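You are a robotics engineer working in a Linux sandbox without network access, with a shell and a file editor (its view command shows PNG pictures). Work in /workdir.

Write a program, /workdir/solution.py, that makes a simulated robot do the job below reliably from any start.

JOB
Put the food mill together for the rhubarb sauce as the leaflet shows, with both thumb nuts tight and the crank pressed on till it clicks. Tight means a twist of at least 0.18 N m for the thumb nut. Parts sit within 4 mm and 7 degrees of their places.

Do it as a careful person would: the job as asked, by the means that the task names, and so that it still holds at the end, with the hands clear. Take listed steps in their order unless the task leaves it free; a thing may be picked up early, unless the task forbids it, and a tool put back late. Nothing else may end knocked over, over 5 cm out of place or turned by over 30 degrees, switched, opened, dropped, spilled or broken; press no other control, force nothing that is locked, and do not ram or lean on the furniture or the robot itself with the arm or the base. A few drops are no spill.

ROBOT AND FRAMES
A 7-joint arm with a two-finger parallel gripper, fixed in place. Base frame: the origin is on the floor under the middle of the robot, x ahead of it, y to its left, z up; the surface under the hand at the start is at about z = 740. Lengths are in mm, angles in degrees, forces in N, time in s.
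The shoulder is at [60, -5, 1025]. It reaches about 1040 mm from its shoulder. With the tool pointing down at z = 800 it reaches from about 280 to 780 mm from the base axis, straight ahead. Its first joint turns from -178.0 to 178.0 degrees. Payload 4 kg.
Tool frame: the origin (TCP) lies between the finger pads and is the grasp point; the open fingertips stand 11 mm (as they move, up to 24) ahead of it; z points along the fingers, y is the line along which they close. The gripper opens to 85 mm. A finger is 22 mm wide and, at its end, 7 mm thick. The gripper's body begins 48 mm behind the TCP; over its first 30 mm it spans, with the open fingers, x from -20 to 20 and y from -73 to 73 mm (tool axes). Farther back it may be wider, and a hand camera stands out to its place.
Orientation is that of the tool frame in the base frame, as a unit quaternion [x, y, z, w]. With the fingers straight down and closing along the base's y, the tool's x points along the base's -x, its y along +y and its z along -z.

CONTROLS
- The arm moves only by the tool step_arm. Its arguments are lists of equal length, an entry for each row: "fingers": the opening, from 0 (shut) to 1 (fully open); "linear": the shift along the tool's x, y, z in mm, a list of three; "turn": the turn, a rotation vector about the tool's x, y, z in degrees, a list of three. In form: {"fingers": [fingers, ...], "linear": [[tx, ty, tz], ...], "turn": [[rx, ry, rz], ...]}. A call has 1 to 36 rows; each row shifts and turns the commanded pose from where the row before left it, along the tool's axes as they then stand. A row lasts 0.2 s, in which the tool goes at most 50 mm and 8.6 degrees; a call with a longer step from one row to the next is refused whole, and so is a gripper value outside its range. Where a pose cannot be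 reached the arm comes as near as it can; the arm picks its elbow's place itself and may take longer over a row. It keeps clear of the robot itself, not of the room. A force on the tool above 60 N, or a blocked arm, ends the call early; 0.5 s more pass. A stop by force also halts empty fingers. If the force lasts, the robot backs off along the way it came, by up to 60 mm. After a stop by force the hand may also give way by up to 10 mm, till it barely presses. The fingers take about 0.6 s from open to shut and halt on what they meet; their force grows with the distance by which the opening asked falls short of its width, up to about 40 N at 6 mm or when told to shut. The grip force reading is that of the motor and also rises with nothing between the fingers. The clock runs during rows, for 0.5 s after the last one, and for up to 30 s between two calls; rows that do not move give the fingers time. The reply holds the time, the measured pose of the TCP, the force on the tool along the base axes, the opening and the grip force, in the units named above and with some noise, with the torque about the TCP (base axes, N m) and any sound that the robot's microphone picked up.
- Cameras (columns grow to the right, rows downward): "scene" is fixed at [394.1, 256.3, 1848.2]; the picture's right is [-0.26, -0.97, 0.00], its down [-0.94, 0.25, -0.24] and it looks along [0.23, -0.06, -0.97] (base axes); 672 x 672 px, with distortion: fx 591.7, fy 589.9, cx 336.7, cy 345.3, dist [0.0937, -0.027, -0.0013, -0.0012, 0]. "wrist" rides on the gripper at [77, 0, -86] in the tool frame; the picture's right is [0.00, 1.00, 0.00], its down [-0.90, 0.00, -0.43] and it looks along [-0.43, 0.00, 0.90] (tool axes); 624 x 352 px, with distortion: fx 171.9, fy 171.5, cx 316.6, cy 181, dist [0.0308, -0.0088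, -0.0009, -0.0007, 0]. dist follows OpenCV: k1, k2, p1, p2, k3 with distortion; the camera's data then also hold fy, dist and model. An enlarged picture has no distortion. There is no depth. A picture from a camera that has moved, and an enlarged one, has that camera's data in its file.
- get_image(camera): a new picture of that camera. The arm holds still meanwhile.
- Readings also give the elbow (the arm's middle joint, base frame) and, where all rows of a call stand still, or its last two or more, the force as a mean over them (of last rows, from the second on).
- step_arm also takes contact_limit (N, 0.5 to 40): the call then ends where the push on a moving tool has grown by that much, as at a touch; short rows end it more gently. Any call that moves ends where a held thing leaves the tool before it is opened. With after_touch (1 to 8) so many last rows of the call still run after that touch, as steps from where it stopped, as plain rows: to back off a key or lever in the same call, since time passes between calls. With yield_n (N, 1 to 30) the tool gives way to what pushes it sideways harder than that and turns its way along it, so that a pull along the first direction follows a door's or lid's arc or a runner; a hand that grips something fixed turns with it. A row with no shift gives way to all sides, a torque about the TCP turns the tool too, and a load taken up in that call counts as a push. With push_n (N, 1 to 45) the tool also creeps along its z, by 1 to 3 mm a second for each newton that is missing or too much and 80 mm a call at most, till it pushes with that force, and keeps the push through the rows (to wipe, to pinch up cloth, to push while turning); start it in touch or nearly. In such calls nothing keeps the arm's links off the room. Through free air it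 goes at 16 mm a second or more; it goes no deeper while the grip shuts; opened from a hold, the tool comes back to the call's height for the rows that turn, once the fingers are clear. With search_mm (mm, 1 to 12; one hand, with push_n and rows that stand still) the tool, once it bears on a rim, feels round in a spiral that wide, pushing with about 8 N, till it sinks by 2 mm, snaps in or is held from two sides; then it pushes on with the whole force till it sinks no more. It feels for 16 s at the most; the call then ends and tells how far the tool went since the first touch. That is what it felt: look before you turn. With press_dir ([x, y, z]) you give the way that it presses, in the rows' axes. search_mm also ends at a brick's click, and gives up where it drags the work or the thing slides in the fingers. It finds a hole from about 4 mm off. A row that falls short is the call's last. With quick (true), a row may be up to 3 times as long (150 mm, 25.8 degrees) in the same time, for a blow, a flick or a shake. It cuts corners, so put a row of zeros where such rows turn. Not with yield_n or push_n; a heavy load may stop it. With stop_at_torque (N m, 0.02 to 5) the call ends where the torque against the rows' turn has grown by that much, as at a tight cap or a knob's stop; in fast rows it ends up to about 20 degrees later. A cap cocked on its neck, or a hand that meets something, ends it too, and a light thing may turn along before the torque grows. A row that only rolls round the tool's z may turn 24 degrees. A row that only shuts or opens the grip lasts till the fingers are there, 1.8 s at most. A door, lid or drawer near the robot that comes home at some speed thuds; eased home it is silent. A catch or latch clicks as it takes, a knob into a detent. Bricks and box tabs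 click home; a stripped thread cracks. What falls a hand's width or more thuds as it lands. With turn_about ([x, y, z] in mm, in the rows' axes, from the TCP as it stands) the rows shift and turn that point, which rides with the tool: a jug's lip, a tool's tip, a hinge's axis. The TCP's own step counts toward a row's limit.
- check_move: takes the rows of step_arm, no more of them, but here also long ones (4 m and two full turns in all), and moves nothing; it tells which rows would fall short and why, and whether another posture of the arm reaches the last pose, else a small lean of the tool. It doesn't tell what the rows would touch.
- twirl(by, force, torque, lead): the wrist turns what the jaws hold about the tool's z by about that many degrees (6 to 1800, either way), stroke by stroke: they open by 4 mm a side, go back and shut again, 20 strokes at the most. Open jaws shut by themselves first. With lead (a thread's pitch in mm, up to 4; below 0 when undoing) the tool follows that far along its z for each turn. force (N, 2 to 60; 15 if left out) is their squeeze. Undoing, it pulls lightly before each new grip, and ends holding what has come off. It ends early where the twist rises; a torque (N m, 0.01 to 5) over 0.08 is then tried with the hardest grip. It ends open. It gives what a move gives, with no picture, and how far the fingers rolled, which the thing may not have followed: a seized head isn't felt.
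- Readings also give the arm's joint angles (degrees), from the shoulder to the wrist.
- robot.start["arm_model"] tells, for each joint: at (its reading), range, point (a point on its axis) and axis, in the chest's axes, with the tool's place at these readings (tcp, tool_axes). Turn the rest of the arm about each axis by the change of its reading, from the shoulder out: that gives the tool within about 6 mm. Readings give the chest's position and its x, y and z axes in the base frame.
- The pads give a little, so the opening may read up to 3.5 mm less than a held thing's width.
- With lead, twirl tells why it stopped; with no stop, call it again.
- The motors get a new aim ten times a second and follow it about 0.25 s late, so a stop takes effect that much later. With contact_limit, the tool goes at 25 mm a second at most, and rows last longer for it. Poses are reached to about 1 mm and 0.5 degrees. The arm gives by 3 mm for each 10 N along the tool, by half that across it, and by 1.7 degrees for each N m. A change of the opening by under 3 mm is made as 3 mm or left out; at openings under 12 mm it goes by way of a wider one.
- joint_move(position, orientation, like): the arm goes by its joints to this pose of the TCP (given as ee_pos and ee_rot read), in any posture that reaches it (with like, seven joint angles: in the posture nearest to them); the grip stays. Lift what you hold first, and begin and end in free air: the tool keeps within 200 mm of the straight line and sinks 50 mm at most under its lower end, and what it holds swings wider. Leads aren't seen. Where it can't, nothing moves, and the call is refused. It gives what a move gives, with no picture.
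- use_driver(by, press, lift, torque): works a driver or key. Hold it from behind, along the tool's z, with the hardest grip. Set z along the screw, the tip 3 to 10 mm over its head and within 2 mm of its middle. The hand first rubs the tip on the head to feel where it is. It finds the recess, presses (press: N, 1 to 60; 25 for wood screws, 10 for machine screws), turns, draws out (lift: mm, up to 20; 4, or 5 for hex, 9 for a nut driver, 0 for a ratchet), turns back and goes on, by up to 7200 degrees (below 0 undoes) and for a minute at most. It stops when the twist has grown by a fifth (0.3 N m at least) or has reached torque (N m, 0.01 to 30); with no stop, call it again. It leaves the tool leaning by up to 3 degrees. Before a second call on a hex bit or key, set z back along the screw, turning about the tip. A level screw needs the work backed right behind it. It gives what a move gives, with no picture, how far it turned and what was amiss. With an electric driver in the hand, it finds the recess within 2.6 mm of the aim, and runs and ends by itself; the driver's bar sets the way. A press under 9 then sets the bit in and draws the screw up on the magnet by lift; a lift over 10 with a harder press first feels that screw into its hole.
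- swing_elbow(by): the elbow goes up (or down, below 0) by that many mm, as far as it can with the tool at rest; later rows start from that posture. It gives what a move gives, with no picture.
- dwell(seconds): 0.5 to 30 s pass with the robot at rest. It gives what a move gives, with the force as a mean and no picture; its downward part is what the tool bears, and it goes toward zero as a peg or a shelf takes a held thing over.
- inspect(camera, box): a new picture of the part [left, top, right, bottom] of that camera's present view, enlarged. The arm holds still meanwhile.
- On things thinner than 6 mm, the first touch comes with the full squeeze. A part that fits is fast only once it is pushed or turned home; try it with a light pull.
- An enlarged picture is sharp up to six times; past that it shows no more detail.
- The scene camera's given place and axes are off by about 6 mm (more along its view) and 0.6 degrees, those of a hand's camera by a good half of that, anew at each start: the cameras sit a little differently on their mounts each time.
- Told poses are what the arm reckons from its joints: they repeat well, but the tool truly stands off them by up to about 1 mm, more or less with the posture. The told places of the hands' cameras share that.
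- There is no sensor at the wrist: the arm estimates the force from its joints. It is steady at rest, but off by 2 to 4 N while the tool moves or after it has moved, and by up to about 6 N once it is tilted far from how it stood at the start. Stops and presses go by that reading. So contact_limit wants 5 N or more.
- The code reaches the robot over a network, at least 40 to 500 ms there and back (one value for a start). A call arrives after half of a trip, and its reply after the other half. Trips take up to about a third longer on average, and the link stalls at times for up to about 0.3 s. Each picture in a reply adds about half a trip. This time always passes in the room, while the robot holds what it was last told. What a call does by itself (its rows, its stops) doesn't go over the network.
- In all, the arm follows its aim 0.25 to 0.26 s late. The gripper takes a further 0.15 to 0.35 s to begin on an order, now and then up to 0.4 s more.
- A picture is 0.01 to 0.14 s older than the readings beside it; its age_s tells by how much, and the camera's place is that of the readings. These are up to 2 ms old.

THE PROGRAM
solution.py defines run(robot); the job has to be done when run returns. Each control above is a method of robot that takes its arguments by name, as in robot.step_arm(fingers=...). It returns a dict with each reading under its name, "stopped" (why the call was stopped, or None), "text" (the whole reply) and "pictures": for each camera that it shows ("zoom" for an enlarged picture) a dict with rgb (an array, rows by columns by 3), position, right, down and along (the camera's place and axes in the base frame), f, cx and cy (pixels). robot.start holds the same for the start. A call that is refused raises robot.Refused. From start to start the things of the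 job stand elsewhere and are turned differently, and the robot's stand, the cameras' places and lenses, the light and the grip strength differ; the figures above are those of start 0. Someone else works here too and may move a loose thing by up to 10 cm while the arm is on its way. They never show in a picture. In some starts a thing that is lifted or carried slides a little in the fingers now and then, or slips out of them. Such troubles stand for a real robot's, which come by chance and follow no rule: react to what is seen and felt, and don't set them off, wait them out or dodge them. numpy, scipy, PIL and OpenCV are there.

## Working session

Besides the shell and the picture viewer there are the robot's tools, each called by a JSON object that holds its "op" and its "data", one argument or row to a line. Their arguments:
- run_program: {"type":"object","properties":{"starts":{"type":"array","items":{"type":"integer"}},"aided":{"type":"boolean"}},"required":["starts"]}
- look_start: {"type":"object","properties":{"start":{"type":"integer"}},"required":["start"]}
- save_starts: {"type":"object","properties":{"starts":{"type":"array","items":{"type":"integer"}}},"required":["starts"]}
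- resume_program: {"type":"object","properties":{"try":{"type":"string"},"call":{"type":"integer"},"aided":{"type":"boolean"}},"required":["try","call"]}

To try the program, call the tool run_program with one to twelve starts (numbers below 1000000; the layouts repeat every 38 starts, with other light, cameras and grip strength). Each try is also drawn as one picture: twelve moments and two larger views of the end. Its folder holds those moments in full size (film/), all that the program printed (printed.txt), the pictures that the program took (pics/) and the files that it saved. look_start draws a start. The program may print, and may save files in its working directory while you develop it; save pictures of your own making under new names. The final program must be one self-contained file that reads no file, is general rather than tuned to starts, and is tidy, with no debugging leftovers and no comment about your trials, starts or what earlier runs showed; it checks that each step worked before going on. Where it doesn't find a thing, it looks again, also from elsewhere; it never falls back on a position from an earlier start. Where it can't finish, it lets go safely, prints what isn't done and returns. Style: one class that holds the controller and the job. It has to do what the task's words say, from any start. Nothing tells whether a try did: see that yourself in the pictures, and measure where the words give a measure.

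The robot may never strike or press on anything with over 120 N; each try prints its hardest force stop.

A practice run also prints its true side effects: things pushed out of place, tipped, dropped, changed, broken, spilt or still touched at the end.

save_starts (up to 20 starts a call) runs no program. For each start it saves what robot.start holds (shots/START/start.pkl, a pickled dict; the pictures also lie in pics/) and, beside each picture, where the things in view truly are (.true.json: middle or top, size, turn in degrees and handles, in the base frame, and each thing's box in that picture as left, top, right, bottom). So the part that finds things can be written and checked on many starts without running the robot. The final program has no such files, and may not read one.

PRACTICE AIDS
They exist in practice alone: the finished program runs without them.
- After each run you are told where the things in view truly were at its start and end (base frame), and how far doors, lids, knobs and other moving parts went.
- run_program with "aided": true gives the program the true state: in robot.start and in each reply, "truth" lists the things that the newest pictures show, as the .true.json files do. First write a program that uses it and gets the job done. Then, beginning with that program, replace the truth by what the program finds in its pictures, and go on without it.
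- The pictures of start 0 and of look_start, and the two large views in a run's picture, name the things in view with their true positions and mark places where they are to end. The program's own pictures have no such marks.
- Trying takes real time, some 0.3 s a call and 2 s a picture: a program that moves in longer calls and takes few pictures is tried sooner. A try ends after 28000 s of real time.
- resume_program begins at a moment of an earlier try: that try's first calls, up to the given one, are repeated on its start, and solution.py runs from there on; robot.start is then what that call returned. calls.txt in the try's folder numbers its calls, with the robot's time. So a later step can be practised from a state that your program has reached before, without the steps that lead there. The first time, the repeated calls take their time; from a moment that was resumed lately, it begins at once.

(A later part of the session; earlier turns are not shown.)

```bash
cd /workdir && wc -l src/*.py && cat src/g_mill.py | sed -n 1,420p
```

```text
  147 src/a_head.py
  109 src/b_shape.py
  144 src/c_parts.py
  246 src/d_vision.py
  125 src/e_grips.py
  132 src/f_find.py
  956 src/g_mill.py
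 1859 total


# ---------------------------------------------------------------- the controller and the job

class FoodMill:
    """Finds the parts, plans holds and paths, and assembles the mill.  A step that goes wrong raises
    RuntimeError; it is then begun anew from what the cameras show."""

    def __init__(self, robot):
        self.robot, self.reply = robot, robot.start
        self.aim, self.asked_opening = self.tool, 85.0
        self.lenses = robot.start["pictures"]
        self.wrist_mount = inv(self.tool) @ self.camera_pose(self.lenses["wrist"])
        self.corrections = {"wrist": np.eye(4), "scene": np.eye(4)}
        self.things, self.refuted, self.shunned = [], [], []
        self.held, self.in_hand = None, None
        self.wall, self.clicked = -320.0, False

    # ------------------------------------------------------------ what stands where

    def fitted(self, kind):
        return [t for t in self.things if t.kind is kind and t.fitted]

    def loose(self, kind):
        return [t for t in self.things if t.kind is kind and not t.fitted and t is not self.held]

    def doubtful(self):
        """The tall loose parts that were only faintly seen."""
        return [t for t in self.loose(LEG) + self.loose(PADDLE) if not t.sure]

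    def fixtures(self):
        """Points of the holders, pegs and rests on the boards."""
        clouds = [apply(t.T, t.kind.shape.cloud) for t in self.loose(PARTS_BOARD) + self.loose(PAN_BOARD)]
        points = np.concatenate(clouds + [np.zeros((0, 3))])
        return points[points[:, 2] > BOARD + 2]

    def forget(self, *things):
        self.things = [t for t in self.things if all(t is not other for other in things)]

    def refute(self, thing):
        self.forget(thing)
        self.refuted.append(thing)

    @property
    def mill(self):
        """The part by which the whole mill is best seen."""
        return (self.fitted(BRIDGE) or self.fitted(PAN) or self.fitted(STAND))[0]

    def move_mill(self, D):
        for thing in self.things:
            if thing.fitted:
                thing.T = D @ thing.T

    def places(self, step):
        """The poses that the step's part may take; in a far mill the bridge must point somewhat at the robot."""
        base = self.fitted(step.base)[0].T
        if step.base is not STAND:
            base = pose(base[:3, 3], rotvec(self.fitted(PAN)[0].T))
        poses, span = [base @ pose(step.at, yaw * Z) for yaw in step.yaws], (base[:3, 3] - SHOULDER) * [1, 1, 0]
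        return [T for T in poses if step.kind is not PAN or norm(span) < 665 or abs(T[:3, 0] @ unit(span)) > 0.3]

    # ------------------------------------------------------------ moving

    @property
    def tool(self):
        return pose(self.reply["ee_pos"], Rotation.from_quat(self.reply["ee_rot"]).as_rotvec(degrees=True))

    @property
    def opening(self):
        return float(np.clip(self.reply["width"], 0, 85))

    def note(self, reply, aim):
        """Takes in the reply to a move that was to end at aim; tells why it stopped early, if it did."""
        self.reply = reply
        self.clicked |= any(sound in str(reply.get("heard")) for sound in ("snap", "click"))
        self.aim = self.tool if reply["stopped"] or aim is None else aim
        return reply["stopped"]

    def follow(self, poses, **options):
        """One row for each pose."""
        pivot = pose(options.get("turn_about", (0, 0, 0)))
        for first in range(0, len(poses), 36):
            chunk = poses[first:first + 36]
            steps = [inv(A @ pivot) @ B @ pivot for A, B in zip([self.aim] + chunk, chunk)]
            stopped = self.note(self.robot.step_arm(
                fingers=[self.asked_opening / 85] * len(steps), linear=[D[:3, 3].round(4).tolist() for D in steps],
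                turn=[rotvec(D).round(4).tolist() for D in steps], **options), chunk[-1])
            if stopped:
                return stopped
        return None

    def glide(self, goal, speed=100.0, **options):
        """Goes straight to the goal at speed mm a second."""
        D = inv(self.aim) @ goal
        n = int(max(norm(D[:3, 3]) / (0.2 * speed), norm(rotvec(D)) / 8)) + 1
        return self.follow([between(self.aim, goal, (i + 1) / n) for i in range(n)], **options)

    def set_fingers(self, opening):
        self.asked_opening = float(opening)
        self.follow([self.aim] * 2)

    def obstacles(self, without=None):
        """Points all over the things; a doubtful one is given a wide berth."""
        clouds = [apply(t.T, t.kind.shape.cloud) for t in self.things if t is not without and t is not self.held]
        clouds += [WIDE_BERTH + apply(t.T, t.kind.middle) * [1, 1, 0] for t in self.doubtful()]
        points = np.concatenate(clouds + [np.zeros((1, 3))])
        return Record(points=np.asfortranarray(points, np.float32), tree=cKDTree(points))

    def load(self):
        """Points of the held part; if it was not seen where it should be, in every way that it may have swung."""
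        if not self.held:
            return None
        return np.concatenate([apply(PADS @ spin(swing, Y) @ inv(PADS) @ self.in_hand, self.held.kind.shape.cloud[::3])
                               for swing in ([0] if self.held.sure else range(-90, 91, 30))])

    def clearance(self, T, opening, obstacles, load=None):
        """The least gap, up to 35, between the room and the hand at T with the points load in it."""
        gripper = hand(round(opening))
        corners = np.r_[apply(T, np.r_[gripper.cloud, CAMERA_BOX.cloud]), [wrist_of(T) - 70 * Y]]
        A = inv(T).astype(np.float32)
        x, y, z = points = A[:3, :3] @ obstacles.points.T + A[:3, 3:]
        near = points[:, (np.abs(x - 20) < 115) & (np.abs(y) < 110) & (np.abs(z + 130) < 190)].T
        gap = min(35, *corners.min(0)[1:] - [self.wall, TABLE], box_gap(np.r_[gripper.boxes, CAMERA_BOX.boxes], near))
        if load is not None:
            points = apply(T, load)
            gap = min(gap, points[:, 2].min() - TABLE, *obstacles.tree.query(points, distance_upper_bound=35)[0])
        return gap

    def raised(self, T, level):
        """T lifted to the level, away from a near wall, and drawn in toward the shoulder as far as that takes."""
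        lift = max(level - T[2, 3], 0)
        room = min(T[1, 3] - 30, wrist_of(T)[1]) - self.wall
        T = shifted(T, [0, np.clip(110 - room, 0, max(lift - 24, 0) / 2), lift])
        for _ in range(40):
            span = wrist_of(T) - SHOULDER
            if posture(T) is not None or norm(span[:2]) < 300:
                break
            T = shifted(T, -8 * unit(span * [1, 1, 0]))
        return T

    def route(self, goal):
        """Poses that lead to the goal through free air when the joints go evenly from one to the next."""
        obstacles, load = self.obstacles(), self.load()
        ends = [(T[:3, 3], self.clearance(T, self.opening, obstacles, load)) for T in (self.tool, goal)]

        def free(A, qa, B, qb):
            offset = A[:3, 3] - tool_at(qa)[:3, 3]
            for s in spread(max(np.abs(qb - qa).max() * 3, norm(B[:3, 3] - A[:3, 3])), 14):
                T = shifted(tool_at(qa + s * (qb - qa)), (1 - s) * offset)
                need = min(margin, *[gap - 3 + margin / 200 * norm(T[:3, 3] - at) for at, gap in ends])
                if self.clearance(T, self.opening, obstacles, load) < need:
                    return False
            return True

        def ladder(T, q):
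            rungs = [self.raised(T, level) for level in range(840, 1200, 50) if level > T[2, 3] + 15]
            rungs.append(self.raised(pose([520, 60, 1100], rotvec(T)), 1110))
            return [(T, q)] + [(P, up) for P in rungs if (up := posture(P)) is not None and free(T, q, P, up)]

        start, end = (self.tool, np.array(self.reply["joint angles"])), (goal, posture(goal))
        if end[1] is None:
            raise RuntimeError("the hand cannot reach there")
        for margin in (25 if self.held else 33, 15, 8):
            if free(*start, *end):
                return [goal]
            pairs = itertools.product(ladder(*start), ladder(*end))
            for a, b in sorted(pairs, key=lambda pair: sum((T[2, 3] - TABLE) ** 2 for T, _ in pair)):
                if free(*a, *b):
                    return [T for T, _ in (a, b) if T is not start[0] and T is not goal] + [goal]
        raise RuntimeError("no free way for the hand")

    def swing(self, T, q):
        """Goes by the joints to the pose T in the posture q, in halves where the way bends much or is refused.
        A part is carried slowly, row by row."""
        now = np.array(self.reply["joint angles"])
        A, half, B = (tool_at(now + s * (q - now)) for s in (0, 0.5, 1))
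        if norm((half - (A + B) / 2)[:3, 3]) > 40 or self.held and np.abs(q - now).max() > 90:
            self.swing(half, (now + q) / 2)
            return self.swing(T, q)
        rows = int(max(norm((B - A)[:3, 3]) / 16, np.abs(q - now).sum() / 8))
        if self.held and rows > 1:
            errors = inv(A) @ self.aim, inv(B) @ T
            poses = [tool_at(now + s * (q - now)) @ between(*errors, s) for s in np.linspace(0, 1, rows + 2)[1:]]
            if stopped := self.follow(poses):
                raise RuntimeError(stopped)
        try:
            stopped = self.note(self.robot.joint_move(
                position=T[:3, 3].tolist(), orientation=Rotation.from_matrix(T[:3, :3]).as_quat().tolist(),
                like=q.tolist()), T)
        except self.robot.Refused:
            stopped = self.glide(T, contact_limit=15)
        left = np.abs(q - self.reply["joint angles"]).max()
        if stopped or norm(T[:3, 3] - self.tool[:3, 3]) > 10 or left > max(40, 0.8 * np.abs(q - now).max()):
            raise RuntimeError(stopped or "the arm did not get there")

    def travel(self, goal):
        for T in self.route(goal):
            self.swing(T, posture(T))
        self.note(self.robot.dwell(seconds=0.5), self.aim)

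    def rise(self):
        """Takes the hand straight up till it and its load are in free air."""
        obstacles, load = self.obstacles(), self.load()
        poses = []
        for lift in range(8, 130, 8):
            poses.append(self.raised(self.aim, self.aim[2, 3] + lift) if lift > 16 else shifted(self.aim, lift * Z))
            if lift > 30 and self.clearance(poses[-1], self.opening, obstacles, load) > 16:
                break
        if stopped := self.follow(poses):
            raise RuntimeError(stopped)

    def park(self):
        """Takes the arm out of the scene camera's way: to the left, unless that camera looks from there."""
        high = self.raised(self.tool, 1000)
        if self.tool[2, 3] < 980 and posture(high) is not None:
            self.travel(high)
        x, y = self.eye("scene")[:2, 3]
        side, radius = (-45, 220) if x < 80 and y > 300 else (90, 340)
        self.travel(pose(SHOULDER + radius * heading(side) + 35 * Z, side * Z) @ spin(180, X))

    # ------------------------------------------------------------ looking

    @staticmethod
    def camera_pose(picture):
        return frame(picture["position"], picture["down"], picture["along"])

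    def eye(self, camera, tool=None):
        told = (self.camera_pose(self.lenses[camera]) if camera == "scene"
                else (self.tool if tool is None else tool) @ self.wrist_mount)
        return told @ self.corrections[camera]

    def enlarge(self, camera, low, high):
        picture = self.robot.inspect(camera=camera, box=[int(v) for v in (*low, *high)])["pictures"]["zoom"]
        return Record(rgb=picture["rgb"], T=self.camera_pose(picture) @ self.corrections[camera], f=picture["f"],
                      centre=np.array([picture["cx"], picture["cy"]]), camera=camera, fields={},
                      doubt=0.25 if camera == "wrist" else 1.5, others=[(hand(round(self.opening)), self.tool)])

    def zoom(self, camera, points, margin):
        """An enlarged view of the points with a margin round them."""
        lens = self.lenses[camera]
        local = apply(inv(self.eye(camera)), np.reshape(points, (-1, 3)))
        flat = np.clip(local / np.maximum(local[:, 2:], 20), -2, 2) * [1, 1, 0] + Z
        matrix = np.array([[lens["f"], 0, lens["cx"]], [0, lens.get("fy", lens["f"]), lens["cy"]], Z])
        pixels = cv2.projectPoints(flat, 0 * Z, 0 * Z, matrix, np.array(lens.get("dist", [0] * 5), float))[0][:, 0]
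        pad, size = margin * lens["f"] / max(local[:, 2].mean(), 20), lens["rgb"].shape[1::-1]
        low, high = np.clip(pixels.min(0) - pad, 0, size), np.clip(pixels.max(0) + pad, 0, size)
        if (high - low).min() < 8:
            raise RuntimeError(f"the {camera} camera cannot see there")
        return self.enlarge(camera, low, high)

    def tiles(self, camera):
        """Enlarged views that together cover what the camera sees of the work area."""
        lens = self.lenses[camera]
        size = np.array(lens["rgb"].shape[1::-1])
        whole = Record(T=self.eye(camera), f=lens["f"], centre=np.array([lens["cx"], lens["cy"]]))
        for cell in itertools.product(range(4), repeat=2):
            low, high = (np.clip(np.add(cell, k) * size / 4 + 4 * k - 2, 0, size) for k in (0, 1))
            ground = on_level(whole, list(itertools.product(*zip(low, high))), BOARD)
            if (ground.max(0) > WORK_AREA[0] - 1).all() and (ground.min(0) < WORK_AREA[1] + 1).all():
                yield self.enlarge(camera, low, high)

    def find(self, kind, count, tiles, plan):
        """The likeliest things of this kind in the pictures, leaving out those that a close look has refuted."""
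        found = [thing for thing in candidates(kind, tiles, plan, count, self.loose(PAN_BOARD))
                 if all(t.kind is not kind or mismatch(kind, t.T, thing.T)[0] > 15 for t in self.refuted)]
        return sorted(found, key=lambda thing: -thing.merit)[:count]

    def find_setting(self, tiles, plan):
        """Finds the leaflet, the two boards, the wall beside them, and the stand."""
        for leaflet in self.find(LEAFLET, 1, tiles, plan):
            self.forget(*self.loose(LEAFLET))
            self.things.append(leaflet)
            strike_out(plan, apply(leaflet.T, LEAFLET.shape.cloud), 14)
        pairs = [(a, b) for a, b in itertools.permutations(self.find(PARTS_BOARD, 3, tiles, plan), 2)
                 if (b.T - a.T)[1, 3] > 400]
        if pairs:
            boards = max(pairs, key=lambda pair: sum(t.merit for t in pair))
            self.forget(*self.loose(PARTS_BOARD), *self.loose(PAN_BOARD))
            for thing, kind in zip(boards, (PARTS_BOARD, PAN_BOARD)):
                thing.kind, thing.T = kind, fit(kind, levelled(thing.T, TABLE), thing.views,
                                                (20, 20, 0.01, 0.001, 0.001, 2), (25, 15, 10, 5, 3, 2, 1.2))[0]
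            self.things += boards
            self.wall = boards[0].T[1, 3] - 300
        for seen in self.find(STAND, 1, tiles, plan):
            if not self.fitted(STAND):
                seen.fitted = True
                self.things.append(seen)
            old = self.fitted(STAND)[0].T
            new = pose([*seen.T[:2, 3], old[2, 3]], rotvec(old)) @ spin(wrap(rotvec(inv(old) @ seen.T)[2], 120))
            if seen.sure and max(mismatch(STAND, new, old)) > 4:
                self.move_mill(new @ inv(old))

    def survey(self, camera="scene", only=None):
        """Looks over the table for all the things that are not yet in the mill, or for one kind only."""
        if camera == "scene":
            self.park()
        tiles = list(self.tiles(camera))
        plan = plan_view(tiles)
        if only is None:
            self.find_setting(tiles, plan)
        ground = on_level(plan, np.argwhere(plan.open[::5, ::5])[:, ::-1] * 5, BOARD)
        covered = hidden(hand(round(self.opening)), *(apply(inv(self.tool), p) for p in (ground, plan.T[:3, 3])))
        for parts_board in self.loose(PARTS_BOARD):
            covered |= (np.abs(ground - parts_board.T[:3, 3] - TABLE_MIDDLE) > TABLE_REACH).any(1)
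        strike_out(plan, ground[covered], 4)
        for thing in self.things:
            if thing.fitted or thing.kind is LEAFLET or only and thing.kind is not only and thing.kind.radius < 150:
                strike_out(plan, apply(thing.T, thing.kind.shape.cloud), 14 if thing.kind is LEAFLET else 5)
        for kind, count in INVENTORY:
            old = self.loose(kind)
            count += len(old) - sum(t.kind is kind for t in self.things)
            if kind is NUT:
                strike_out(plan, self.fixtures(), 3)
            if count and (only or kind) is kind:
                found = self.find(kind, count, tiles, plan)
                found += [t for t in old if all(mismatch(kind, t.T, new.T)[0] > 35 for new in found)]
                self.forget(*old)
                for thing in found[:count]:
                    self.things.append(thing)
                    strike_out(plan, apply(thing.T, kind.shape.cloud), 4)

    def sightings(self, kind):
        """The likeliest loose part of this kind, again and again: as it is known, as the scene camera shows it,
        then as the hand's camera shows it from all over the table."""
        yield from self.loose(kind)[:1]
        for _ in range(2):
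            self.survey()
            if not self.loose(kind):
                break
            yield self.loose(kind)[0]
        for x, y in ((430, -100), (600, -100), (600, 330), (430, 420)):
            self.travel(pose([x, y, 1060], -12 * Y) @ spin(180, X))
            self.survey("wrist", kind)
            yield from self.loose(kind)[:1]
        self.refuted = []
        raise RuntimeError(f"the {kind.name} is nowhere to be seen")

    def screens(self, part, eye, tool):
        """The things that may stand between the eye and the part, with their poses."""
        middle, out = apply(part.T, part.kind.middle), []
        for thing in self.things:
            T = tool @ self.in_hand if thing is self.held else thing.T
            aside = norm(np.cross(apply(T, thing.kind.middle) - middle, unit(eye - middle)))
            if thing is not part and thing.kind.radius < 150 and aside < thing.kind.radius + part.kind.radius:
                out.append((thing.kind.shape, T))
        return out

    def view_of(self, part, camera="wrist", margin=12):
        least = (45 if camera == "scene" else 30) - part.kind.radius
        view = self.zoom(camera, apply(part.T, part.kind.shape.cloud[::5]), max(margin, least))
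        view.others += self.screens(part, view.T[:3, 3], self.tool)
        return view

    def outlook(self, part):
        """A pose of the hand that shows much of the part, from another side than its views so far."""
        kind, obstacles, load = part.kind, self.obstacles(), self.load()
        middle = apply(part.T, kind.middle)
        base = pose(middle, bearing(middle - SHOULDER) * Z)
        ahead, options = 85 + 0.9 * kind.radius + (2 * self.held.kind.radius if self.held else 0), []
        for lean, roll, aside in itertools.product((0, 15, 30, 45), range(-135, 136, 45), (-0.4, 0, 0.4)):
            back = pose([-95 if self.held else -45, aside * ahead, -ahead])
            T = base @ spin(-lean, Y) @ spin(roll) @ spin(180, X) @ back
            q = posture(T)
            if q is not None:
                sight = self.eye("wrist", T)[:3, 3] - middle
                apart = min([angle_between(sight, v.T[:3, 3] - middle) for v in part.views], default=35)
                options.append((0.5 * lean + np.abs(q - self.reply["joint angles"]).max() / 8 + 3 * max(32 - apart, 0)
                                + abs(angle_between(sight, Z) - 20), T))
        best = (np.inf, None)
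        for cost, T in sorted(options, key=lambda option: option[0]):
            if cost < best[0] and self.clearance(T, self.opening, obstacles, load) > 20:
                eye = self.eye("wrist", T)[:3, 3]
                seen = len(contours(kind.shape, part.T, eye, self.screens(part, eye, T))[0])
                cost += 100 * (1 - seen / len(contours(kind.shape, part.T, eye)[0]))
                best = min(best, (cost, T), key=lambda option: option[0])
        if best[1] is None:
            raise RuntimeError(f"no place from which to look at the {kind.name}")
        return best[1]

    def look_at(self, *parts, anew=False):
        """Takes two views of each of the parts, which stand close together, with the hand's camera;
        with anew, from other sides than the last time."""
        for part in parts:
            part.views = part.views if anew else []
        for _ in range(2):
            self.travel(self.outlook(parts[0]))
            for part in parts:
                part.views.append(self.view_of(part))
        for part in parts:
            part.views = part.views[-2:]

    def measure(self, part, search=False, level=False):
        """The part's pose in its views, or None if it is not there.  With search, every way in which it
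        may lie is tried; with level, it is known to stand upright at its old height."""
        kind, middle = part.kind, apply(part.T, part.kind.middle)
        slack = (10, 10, 1 if kind is STAND else 0.02, 0.02, 0.02, 10) if level else (10,) * 6

        def best_of(guesses):
            return best_fit(fit(kind, levelled(T, part.T[2, 3]) if level else T, part.views, slack, reaches)
                            for T in guesses for reaches in ((6, 5, 4, 3, 2, 1.2, 0.8), (2, 1.5, 1, 0.8)))

        T, share = best_of([part.T])
        stages = (rest_turns, 0.75 if kind.radius > 20 else 1), (all_turns, 0 if part.fitted else kind.proof)
        for turns, enough in stages:
            if search and share < enough:
                T, share = best_of([T] + [guess for view in part.views
                                          for guess, _ in recognise(kind, view, middle, turns(kind), 14)])
        upright = with_axis(T @ pose(kind.middle), Z) @ pose(-kind.middle)
        if tilt_of(T) < (7 if kind.radius < 20 else 1.5):
            T = upright
        elif kind is NUT and tilt_of(T) < 25:
            upright, support = fit(kind, upright, part.views, (10, 10, 10, 0.02, 0.02, 10))
            T = upright if support > share - 0.05 else T
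        return T if share > kind.proof and apply(T, kind.shape.cloud)[:, 2].min() > TABLE - 6 else None

    def verify(self, part):
        """Measures a loose part from close by; tells whether it is there, and forgets it if it is not."""
        self.look_at(part)
        T = self.measure(part, search=True)
        if T is None:
```

```bash
cd /workdir && cat src/g_mill.py | sed -n 420,900p
```

```text
        if T is None:
            self.refute(part)
            return False
        self.forget(part)
        part.T, part.sure = T, True
        self.things.append(part)
        return True

    def locate(self, kind):
        """A loose part of this kind, measured from close by, as are the doubtful things round it."""
        part = next(filter(self.verify, self.sightings(kind)))
        for other in self.doubtful():
            if norm((other.T - part.T)[:2, 3]) < kind.radius + 130:
                self.verify(other)
        return part

    def locate_mill(self):
        """Measures where the mill stands, and the paddle in it, which has some play."""
        for _ in range(3):
            if self.fitted(STAND):
                mill = self.mill
                self.look_at(mill, *self.fitted(PADDLE))
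                T = self.measure(mill, search=True, level=True)
                if T is not None:
                    turn = wrap(rotvec(inv(mill.T) @ T)[2], mill.kind.period)
                    self.move_mill(with_axis(pose(T[:3, 3], rotvec(mill.T)), Z) @ spin(turn) @ inv(mill.T))
                    for paddle in self.fitted(PADDLE):
                        if (T := self.measure(paddle, level=True)) is not None:
                            paddle.T = T
                    return
            self.survey()
        raise RuntimeError("the mill is not to be seen on its stand")

    def calibrate_cameras(self):
        """Works out how the cameras sit on their mounts, with the sieve's holes as the target."""
        self.survey()
        disc = next(self.sightings(DISC))
        view, obstacles = self.view_of(disc, "scene"), self.obstacles()
        views = [(view, sight_disc(view, apply(disc.T, DISC.middle), 10)[0])]
        for roll, lean, at in ((135, 0, (20, 0, 200)), (70, 30, (40, 0, 130)), (45, 0, (20, 30, 100)),
                               (-45, 0, (20, 0, 90)), (-70, 30, (40, 0, 130)), (-135, 0, (20, -50, 160))):
            middle = apply(disc.T, DISC.middle)
            poses = [pose(middle, bearing(middle - SHOULDER) * Z) @ spin(-lean - more, Y) @ spin(roll) @ spin(180, X)
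                     @ pose(-back * Z - at) for back in (0, 40) for more in (0, -10, 10, 20, 30)]
            poses = [T for T in poses if posture(T) is not None and self.clearance(T, self.opening, obstacles) > 30]
            if poses:
                self.travel(poses[0])
                leeway = 70 if len(views) == 1 else 25
                view = self.view_of(disc, margin=leeway)
                T, share = sight_disc(view, middle, leeway)
                if len(views) == 1:
                    if share < 0.6:
                        self.refute(disc)
                        raise RuntimeError("the sieve disc is not where it seems to be")
                    offset = (T - disc.T)[:3, 3] * [1, 1, 0]
                    for thing in self.things:
                        thing.T = shifted(thing.T, offset)
                    obstacles = self.obstacles()
                views.append((view, T))
        corrections = calibrate(views, disc.T)
        if corrections is None:
            raise RuntimeError("the views of the sieve disc do not agree")
        self.park()
        self.corrections, self.things = corrections, []

    def check_mill(self):
        """Looks from where the hand is whether the mill still stands where it stood, and follows the bridge,
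        which creeps a little on the legs after a nut was tightened."""
        mill, view = self.mill, self.view_of(self.mill)
        view.doubt = 0.01
        T, share = best_fit(fit(mill.kind, mill.T, [view], (5, 5, 1, 0.001, 0.001, 3), reaches)
                            for reaches in ((5, 3, 2, 1.2, 0.8), (1.5, 1, 0.8)))
        T = levelled(T, mill.T[2, 3])
        unmoved = share > 0.4 and max(mismatch(mill.kind, T, mill.T)) < 2.5
        if unmoved and share > 0.55 and mill.kind is BRIDGE:
            self.move_mill(T @ inv(mill.T))
        return unmoved

    def pan_pushed_aside(self):
        """Whether the pan has given way on its legs, as it does when a nut comes down beside its stud."""
        pan = self.fitted(PAN)[0]
        view = self.view_of(pan)
        view.doubt = 0.01
        T, share = best_fit(fit(PAN, shifted(pan.T, aside), [view], (5, 5, 1, 0.001, 0.001, 3), (5, 3, 2, 1.2, 0.8))
                            for aside in [0 * X, *8 * heading(np.arange(0, 360, 60))])
        return share > 0.5 and norm((T - pan.T)[:2, 3]) > 4.5

    def holding(self):
        return self.opening > max(self.held.grip.width - 7, 1.0)

    def see_hold(self):
        """Makes sure that the part is in the fingers, and measures how it sits there; tells whether it could.
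        Of a nut that has slid, one view does not show which way it went."""
        part, kind = self.held, self.held.kind
        if not self.holding():
            raise RuntimeError(f"the {kind.name} is not in the fingers")
        part.T = self.tool @ self.in_hand
        view, pads, small = self.view_of(part), self.tool @ PADS, kind.radius < 20
        view.doubt, reaches = 0.01, (3, 2, 1.2, 0.8, 0.5)
        if kind is BOWL or kind is PAN:
            slack = (0.1, 1, 2, 4, 6, 3)
        else:
            slack = (0.03, 0.05, 2, 0.2, 0.3 if small else 6, 1)
        starts = [shifted(pads @ spin(swing, Y) @ inv(pads) @ part.T, -slide * Z)
                  for slide in range(0, 9 if small else 17, 4) for swing in ([0] if small else [0, -8, 8])]
        fits = [fit(kind, T, [view], slack, reaches, part.T, pads) for T in starts]
        T, share = favouring_first(fits, 0.02)
        if kind is PAN:
            fits = [fit(kind, T @ spin(yaw), [view], (1, *slack[1:]), reaches, axes=pads) for yaw in (-7, -3.5, 3.5, 7)]
            T, share = favouring_first([(T, share), *fits], 0.11)
        part.sure = share > 0.45 and (kind is not NUT or abs((inv(self.tool) @ T @ part.grip.G)[2, 3]) < 2.5)
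        if part.sure:
            part.T, self.in_hand = T, inv(self.tool) @ T
        return part.sure

    # ------------------------------------------------------------ taking and setting down

    def ease(self, T, opening, retreat, obstacles, gap=0.8, roll=0):
        """The cost of working with the hand at T, rolling on by roll and leaving by retreat; inf where it cannot.
        A hand that is to roll needs a well bent wrist."""
        poses = [shifted(T, s * retreat) for s in (0, 0.25, 0.5, 1)]
        postures = [posture(P) for P in poses]
        if any(q is None for q in postures) or np.ptp(postures, axis=0).max() > 40 or postures[0][6] - roll < -165:
            return np.inf
        room = np.inf
        for P in poses:
            if (room := min(room, self.clearance(P, opening, obstacles))) < gap:
                return np.inf
        stretch = max(norm(wrist_of(P) - SHOULDER) for P in poses)
        failures = sum(norm((T - P)[:3, 3]) < 20 and norm(rotvec(inv(P) @ T)) < 28 for P in self.shunned)
        return (lean_cost(T) + max(stretch - 705, 0) + 4 * max(3 - room, 0) + max(abs(postures[0][6]) - 110, 0) / 5
                + max((45 if roll else 30) - postures[0][5], 0) + 60 * failures)

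    def best_goal(self, goals, G, width, rise, obstacles, twists=(0,)):
        """The (cost, index) of the goal at which a part in the hold G is most easily set down and twisted;
        the further from the first goal, the dearer."""
        best = (np.inf, None)
        for i, goal in enumerate(goals):
            detour = norm((goal - goals[0])[:3, 3]) // 100 * 10
            cost = detour + lean_cost(goal @ G)
            for twist in twists:
                if cost < best[0] - 1:
                    cost = max(cost, detour + self.ease(goal @ spin(-twist) @ G, width + 12, rise * Z, obstacles,
                                                        roll=1.3 * max(twists) - 1.25 * twist))
            if cost < best[0] - 1:
                best = (cost, i)
        return best

    def plan_hold(self, part, grips, goals, rise, twists=(0,)):
        """The easiest grip that takes the part from where it lies to one of the goals, or None."""
        kind, obstacles, placings = part.kind, self.obstacles(part), {}
        options = [(g.cost + lean_cost(T @ g.G) + lean_cost(goals[0] @ g.G), T, g)
                   for T in like_poses(kind, part.T) for g in grips]
        best, ground = (np.inf, None, None), min(apply(part.T, kind.shape.cloud)[:, 2].min(), BOARD + 1)
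        for least, T, g in sorted(options, key=lambda option: option[0]):
            T, gripper = T @ g.G, hand(round(g.width + 6))
            if least >= best[0] - 1:
                break
            if (tilt_of(T) < 95 or apply(T, gripper.cloud)[:, 2].min() < ground - 1
                    or box_gap(gripper.boxes, apply(inv(g.G), kind.shape.cloud)) < 1.2):
                continue
            cost = g.cost + self.ease(T, g.width + 13, -45 * T[:3, 2], obstacles, 1.2)
            if cost < best[0]:
                G = g.G if kind.period else spin(-bearing(g.G[:3, 1])) @ g.G
                key = tuple(G.round(1).ravel())
                if key not in placings:
                    placings[key] = self.best_goal(goals, G, g.width, rise, obstacles, twists)[0]
                if cost + placings[key] < best[0]:
                    best = (cost + placings[key], T @ inv(G), Record(**vars(g) | {"G": G}))
        if best[2]:
            part.T = best[1]
        return best[2]

    def reach_for(self, kind, T):
        """Brings the open fingers round a part; a pose at which they meet something is shunned from then on."""
        if self.glide(T, 25, contact_limit=9):
            self.shunned.append(T)
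            self.glide(self.aim @ pose(-12 * Z), 25)
            raise RuntimeError(f"the hand met something on its way to the {kind.name}")

    def close_on(self, part, grip):
        """Shuts the fingers on the part; gives its pose in them.  A nut that is caught by its corners would roll,
        so it is taken again where, by the openings felt so far, its flats must be."""
        yaws, felt, obstacles = [0], {}, self.obstacles(part)
        if part.kind is NUT and tilt_of(part.T) <= ASKEW:
            yaws += [yaw for yaw in sorted(range(-33, 34, 2), key=abs)
                     if self.ease(part.T @ spin(yaw) @ grip.G, grip.width + 13, 30 * Z, obstacles) < np.inf]
        for _ in yaws[:5]:
            if felt:
                self.set_fingers(grip.width + 13)
            yaw = min(yaws, key=lambda flats: sum((nut_width(a - flats) - width) ** 2 for a, width in felt.items()))
            yaws.remove(yaw)
            self.reach_for(part.kind, part.T @ spin(yaw) @ grip.G)
            in_hand = inv(self.tool) @ part.T @ spin(yaw)
            self.set_fingers(0)
            felt[yaw] = self.opening
            if self.opening < ACROSS_FLATS:
                break
        return shifted(in_hand, -(in_hand @ grip.G)[1, 3] * Y)

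    def take(self, part, grip):
        """Grips and lifts the part, after a last look at it."""
        kind = part.kind
        self.set_fingers(grip.width + 13)
        self.travel(part.T @ grip.G @ pose(-45 * Z))
        view = self.view_of(part)
        view.doubt = 0.01
        T, share = fit(kind, part.T, [view], (1, 1, 0.03, 0.01, 0.01, 0.01), (2, 1.2, 0.8))
        if share < kind.proof - 0.1:
            raise RuntimeError(f"the {kind.name} is no longer where it was")
        part.T, part.grip, part.tries = T, grip, 0
        self.in_hand, self.held = self.close_on(part, grip), part
        low = self.aim
        self.rise()
        if not self.see_hold():
            self.glide(low, 10, contact_limit=7)
            self.let_go()
            raise RuntimeError(f"the {kind.name} slid in the fingers as it was lifted")

    def release(self):
        part = self.held
        if not part.fitted:
            part.T = self.tool @ self.in_hand
        self.set_fingers(part.grip.width + 12)
        self.held = None

    def let_go(self):
        kind = self.held.kind
        self.release()
        if kind is BOWL or kind is PAN:
            self.glide(self.aim @ pose(-45 * Z), 60)
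        else:
            self.rise()

    def free_spots(self, part):
        """Points on the boards that are well away from edges and other things, and near the part if may be."""
        points = self.obstacles(part).points
        clutter = cKDTree(points[points[:, 2] > BOARD + 2, :2])
        grid = [[x, y, 8] for x in range(-100, 101, 25) for y in range(-80, 81, 20)]
        spots = np.reshape([apply(t.T, grid) for t in self.loose(PARTS_BOARD) + self.loose(PAN_BOARD)], (-1, 3))
        room = clutter.query(spots[:, :2])[0]
        cost = (np.abs(np.linalg.norm((spots - SHOULDER)[:, :2], axis=1) - 540) / 4 - np.minimum(room, 110)
                + np.linalg.norm(spots - part.T[:3, 3], axis=1) / 6)
        chosen = []
        for i in np.argsort(cost):
            if room[i] > part.kind.radius + 15 and all(norm(spots[i] - other) > 90 for other in chosen):
                chosen.append(spots[i])
        return chosen[:3]

    def rests(self, part):
        """Lists of poses in which the part can be left on a board: upright, on its side with its top to the robot,
        or tilted as it is."""
        kind, spots = part.kind, self.free_spots(part)
        if not spots:
            raise RuntimeError(f"no room to set the {kind.name} down")
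        upright = [(spot, spin(yaw)) for spot in spots for yaw in range(0, 360, 20)]
        lying = [[(spot, spin(bearing(spot - SHOULDER) + yaw) @ side)
                  for spot in spots for yaw in (-15, -45, 15, -75) for side in sides] for sides in side_turns(kind)]
        as_it_is = [(spot, turn @ pose(turn=rotvec(part.T))) for spot, turn in upright if tilt_of(part.T) > 20]
        return [[resting(kind, *pair) for pair in pairs] for pairs in (upright, *lying, as_it_is) if pairs]

    def set_down(self):
        """Leaves the held part on a board; by feel alone if it cannot be seen how it sits in the fingers."""
        part = self.held
        for goals in self.rests(part):
            index = self.best_goal(goals, part.grip.G, part.grip.width, 40, self.obstacles())[1]
            if index is not None:
                self.travel(shifted(goals[index], min(25 + part.kind.radius, 70) * Z) @ inv(self.in_hand))
                for height, speed in ((5, 25), (-0.6, 6)) if self.see_hold() else ((0, 10),):
                    if self.glide(shifted(goals[index], height * Z) @ inv(self.in_hand), speed, contact_limit=7):
                        break
                return self.let_go()
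        raise RuntimeError(f"no way to set the {part.kind.name} down")

    def pick(self, step):
        """Gets the step's part into a hold that suits its place.  Where there is no such hold, or where
        a nut lies askew or cannot be had by its flats, the part is first set down anew."""
        kind = step.kind
        for handling in range(5):
            part = self.locate(kind)
            grip = self.plan_hold(part, fitting_grips(kind), self.places(step), step.clear + 20, twists_of(kind))
            if not grip or kind is NUT and tilt_of(part.T) > ASKEW and handling < 2:
                rests = self.rests(part)[:1] if grip else self.rests(part)
                grips = (self.plan_hold(part, righting_grips(kind), goals, 40) for goals in rests)
                if righting := next(filter(None, grips), None):
                    self.take(part, righting)
                    self.set_down()
                    continue
            if not grip:
                break
            self.take(part, grip)
            if kind is not NUT or self.opening < ACROSS_FLATS or handling > 1:
                return
            self.set_down()
        raise RuntimeError(f"no way to take hold of the {kind.name}")

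    # ------------------------------------------------------------ the job

    def feel_in(self, seat, entry):
        """Lowers the hand to the seat, trying a little aside where the held part meets a rim;
        tells whether the part went in."""
        def gap():
            return (self.tool - seat)[2, 3]

        enough = np.clip(entry / 2, 2.5, 5)
        self.glide(shifted(seat, -2 * Z), 6, contact_limit=7)
        for aside in [0 * X] + [r * heading(a) for r in (1.2, 2.4) for a in (0, 180, 60, 240, 120, 300)]:
            if not enough < gap() < entry + 5 or not self.holding():
                break
            self.follow([shifted(seat, (gap() + 1.5) * Z), shifted(seat, (gap() + 2) * Z + aside)])
            self.glide(shifted(seat, aside - 2 * Z), 6, contact_limit=8)
        return gap() <= enough and self.holding()

    def catch_stud(self, seat):
        """Lowers the held nut in small circles, so that it finds the stud before its push can tip the pan;
        tells whether it bears on the stud, without having slid in the fingers."""
        middle, heights, pushes = self.aim, [np.inf] * 2, []
        while (self.tool - middle)[2, 3] < 2:
            heights.append((self.tool - seat)[2, 3])
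            pushes.append(self.reply["contact_force"][2])
            if heights[-1] < -3.5:
                return False
            if (heights[-3] - heights[-1] < 0.45 or heights[-1] < -2) and pushes[-1] - min(pushes) > 3.5:
                break
            self.follow([shifted(middle, heading(a) - 0.7 * a / 360 * Z) for a in range(40, 361, 40)])
            middle = shifted(middle, -0.7 * Z)
        self.follow([middle] * 2)
        return self.see_hold() and not self.pan_pushed_aside()

    def insert(self, step):
        """Brings the held part over its place and lowers it in; a nut goes as far as the tip of its stud."""
        kind, grip, hover = step.kind, self.held.grip, step.clear + 18
        index = self.best_goal(self.places(step), grip.G, grip.width, hover, self.obstacles(), twists_of(kind))[1]
        if index is None:
            self.set_down()
            raise RuntimeError(f"this hold on the {kind.name} no longer suits its place")

        def over(height):
            return self.places(step)[index] @ pose(height * Z) @ inv(self.in_hand)

        self.travel(over(hover))
        if not self.check_mill():
            self.locate_mill()
            self.travel(over(hover))
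        if not self.see_hold():
            self.set_down()
            raise RuntimeError(f"the {kind.name} slid in the fingers on its way")
        self.glide(over(hover - 6), 25)
        self.clicked = False
        blocked = self.glide(over(step.entry + 4), 20, contact_limit=8)
        if blocked or not (self.catch_stud(over(0)) if kind is NUT else self.feel_in(over(0), step.entry)):
            self.shunned.append(over(0))
            raise RuntimeError(f"the {kind.name} did not go in")
        self.held.T, self.held.fitted = self.places(step)[index], True

    def twist(self, axis, angle):
        """Turns the hand clockwise about the upright through the point axis, following the thread;
        gives the angle that it came to."""
        start, turns = self.aim, np.linspace(0, angle, int(abs(angle) / 8.4) + 2)[1:]
        self.follow([pose(axis - THREAD_PITCH * a / 360 * Z, -a * Z) @ pose(-axis) @ start for a in turns],
                    turn_about=apply(inv(start), axis).round(3).tolist())
        return -rotvec(self.aim @ inv(start))[2]

    def start_thread(self, nut):
        """Gives the held nut its first twist, and leaves it on the stud."""
        axis = (self.aim @ self.in_hand)[:3, 3]
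        nut.turned = self.twist(axis, max(twists_of(NUT)))
        self.release()
        self.twist(axis, -nut.turned)
        self.rise()

    def stroke(self, nut, start, angle):
        """One turn of a nut and back.  Gives the twist that it took: the fall in torque as the fingers open."""
        def torque():
            lever = np.cross(axis - self.reply["ee_pos"], self.reply["contact_force"]) / 1000
            return self.reply["ft_torque"][2] - lever[2]

        axis = nut.T[:3, 3]
        if norm((self.tool - start)[:2, 3]) > 0.9 or not np.allclose(self.aim, start, atol=0.01):
            self.swing(start, posture(start))
        self.set_fingers(21 if angle > 45 else 0)
        if self.opening < 22.6 and self.reply["gripper_force"] < 5 or self.opening < 18:
            raise RuntimeError("the thumb nut is not between the fingers")
        angle = self.twist(axis, angle)
        nut.turned += angle
        loaded = torque()
        self.set_fingers(37)
        taken = loaded - torque()
        self.twist(axis, -angle)
        return taken

    def plan_strokes(self, nut):
        """The pose from which the hand turns the nut, and how far it can turn from there."""
        obstacles, goals = self.obstacles(nut), [nut.T @ spin(yaw) for yaw in range(0, 360, 15)]
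        for sweep in (120, 90, 60):
            plans = [(*self.best_goal(goals, g.G, 25, 30, obstacles, range(0, sweep + 1, 30)), g)
                     for g in stem_grips(10 * Z, 25, (5, 2), 40, [0])]
            _, index, grip = min(plans, key=lambda plan: plan[0] + plan[2].cost)
            if index is not None:
                return goals[index] @ grip.G, sweep
        raise RuntimeError("no way to turn the thumb nut")

    def tighten(self, nut, level):
        """Runs the nut down to the level in long strokes, then goes on in short ones till it takes the full twist."""
        nut.T = pose([*nut.T[:2, 3], level])
        start, sweep = self.plan_strokes(nut)
        self.set_fingers(37)
        self.travel(shifted(start, 30 * Z))
        self.reach_for(NUT, start)
        taken, hard = 0, 0
        for _ in range(THREAD_TURNS * 360 // sweep + 30):
            left = THREAD_TURNS * 360 - nut.turned
            taken = self.stroke(nut, start, min(14 + 4 * hard, 40) if taken > SEATED else np.clip(left, 30, sweep))
            hard += taken > SEATED and left < sweep
            if taken > TIGHT - 0.01 * np.clip(hard - 3, 0, 6):
                return self.rise()
        raise RuntimeError("the thumb nut does not come tight")

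    def press(self, crank):
        """Presses on the middle of the crank's hub with the shut fingers, harder and harder, till it clicks."""
        obstacles, grips = self.obstacles(), stem_grips(18 * Z, 0, [0], 20, range(0, 360, 30))
        poses = [crank.T @ g.G @ pose(9 * np.sign(g.pitch) * X) for g in grips]
        costs = [self.ease(shifted(T, 4 * Z), 0, 26 * Z, obstacles) for T in poses]
        if min(costs) == np.inf:
            raise RuntimeError("no way to press on the crank")
        T = poses[np.argmin(costs)]
        self.set_fingers(0)
        self.travel(shifted(T, 30 * Z))
        self.glide(shifted(T, 3 * Z), 25, contact_limit=8)
        while not self.clicked and self.reply["contact_force"][2] < 48 and self.tool[2, 3] > T[2, 3] - 12:
            if self.glide(shifted(self.aim, (T - self.tool)[:3, 3] * [0.7, 0.7, 0] - 2 * Z), 15):
                break
        self.rise()
        if not self.clicked:
            raise RuntimeError("the crank did not click")

    def confirm(self, part):
        """Looks whether the part sits in its place; before it counts as amiss, the mill is measured anew."""
        kind, sunk = part.kind, THREAD_PITCH * min(part.turned / 360, THREAD_TURNS)
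        for anew in (False, True):
            if anew:
                self.locate_mill()
            place = min(self.places(part.step), key=lambda T: norm(rotvec(inv(T) @ part.T)))
            part.T = place = shifted(place, -sunk * Z)
            self.look_at(part, anew=anew)
            if (T := self.measure(part)) is None and (T := self.measure(part, search=True)) is None:
                part.fitted = False
                continue
            distance, angle = mismatch(kind, T, place)
            if kind is NUT:
                distance = norm((T - place)[:2, 3]) - 2
            part.fitted = distance < 3.8 and angle < (6.5 if kind.radius > 20 else 20)
            part.T = place if part.fitted and kind is BRIDGE else T
            if part.fitted:
                return
        if T is None:
            self.forget(part)
        raise RuntimeError(f"the {kind.name} does not sit in its place")

    def screw_down(self, nut):
        level = self.places(nut.step)[0][2, 3] - THREAD_PITCH * THREAD_TURNS - 0.5
        self.tighten(nut, level)
        self.confirm(nut)
        if nut.T[2, 3] > level + 2:
            nut.turned = 360 * (THREAD_TURNS - (nut.T[2, 3] - level - 1) / THREAD_PITCH)
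            raise RuntimeError("the thumb nut is not down on the bridge")

    def do_step(self, step):
        kind = step.kind
        if self.held and self.held.tries > 1:
            self.set_down()
        if not self.held and not self.loose(PARTS_BOARD):
            self.survey()
        self.locate_mill()
        part = next((t for t in self.fitted(kind) if t.step is step), None)
        if not part:
            if not self.held:
                self.pick(step)
            part = self.held
            part.step, part.tries, part.turned = step, part.tries + 1, 0
            self.insert(step)
```

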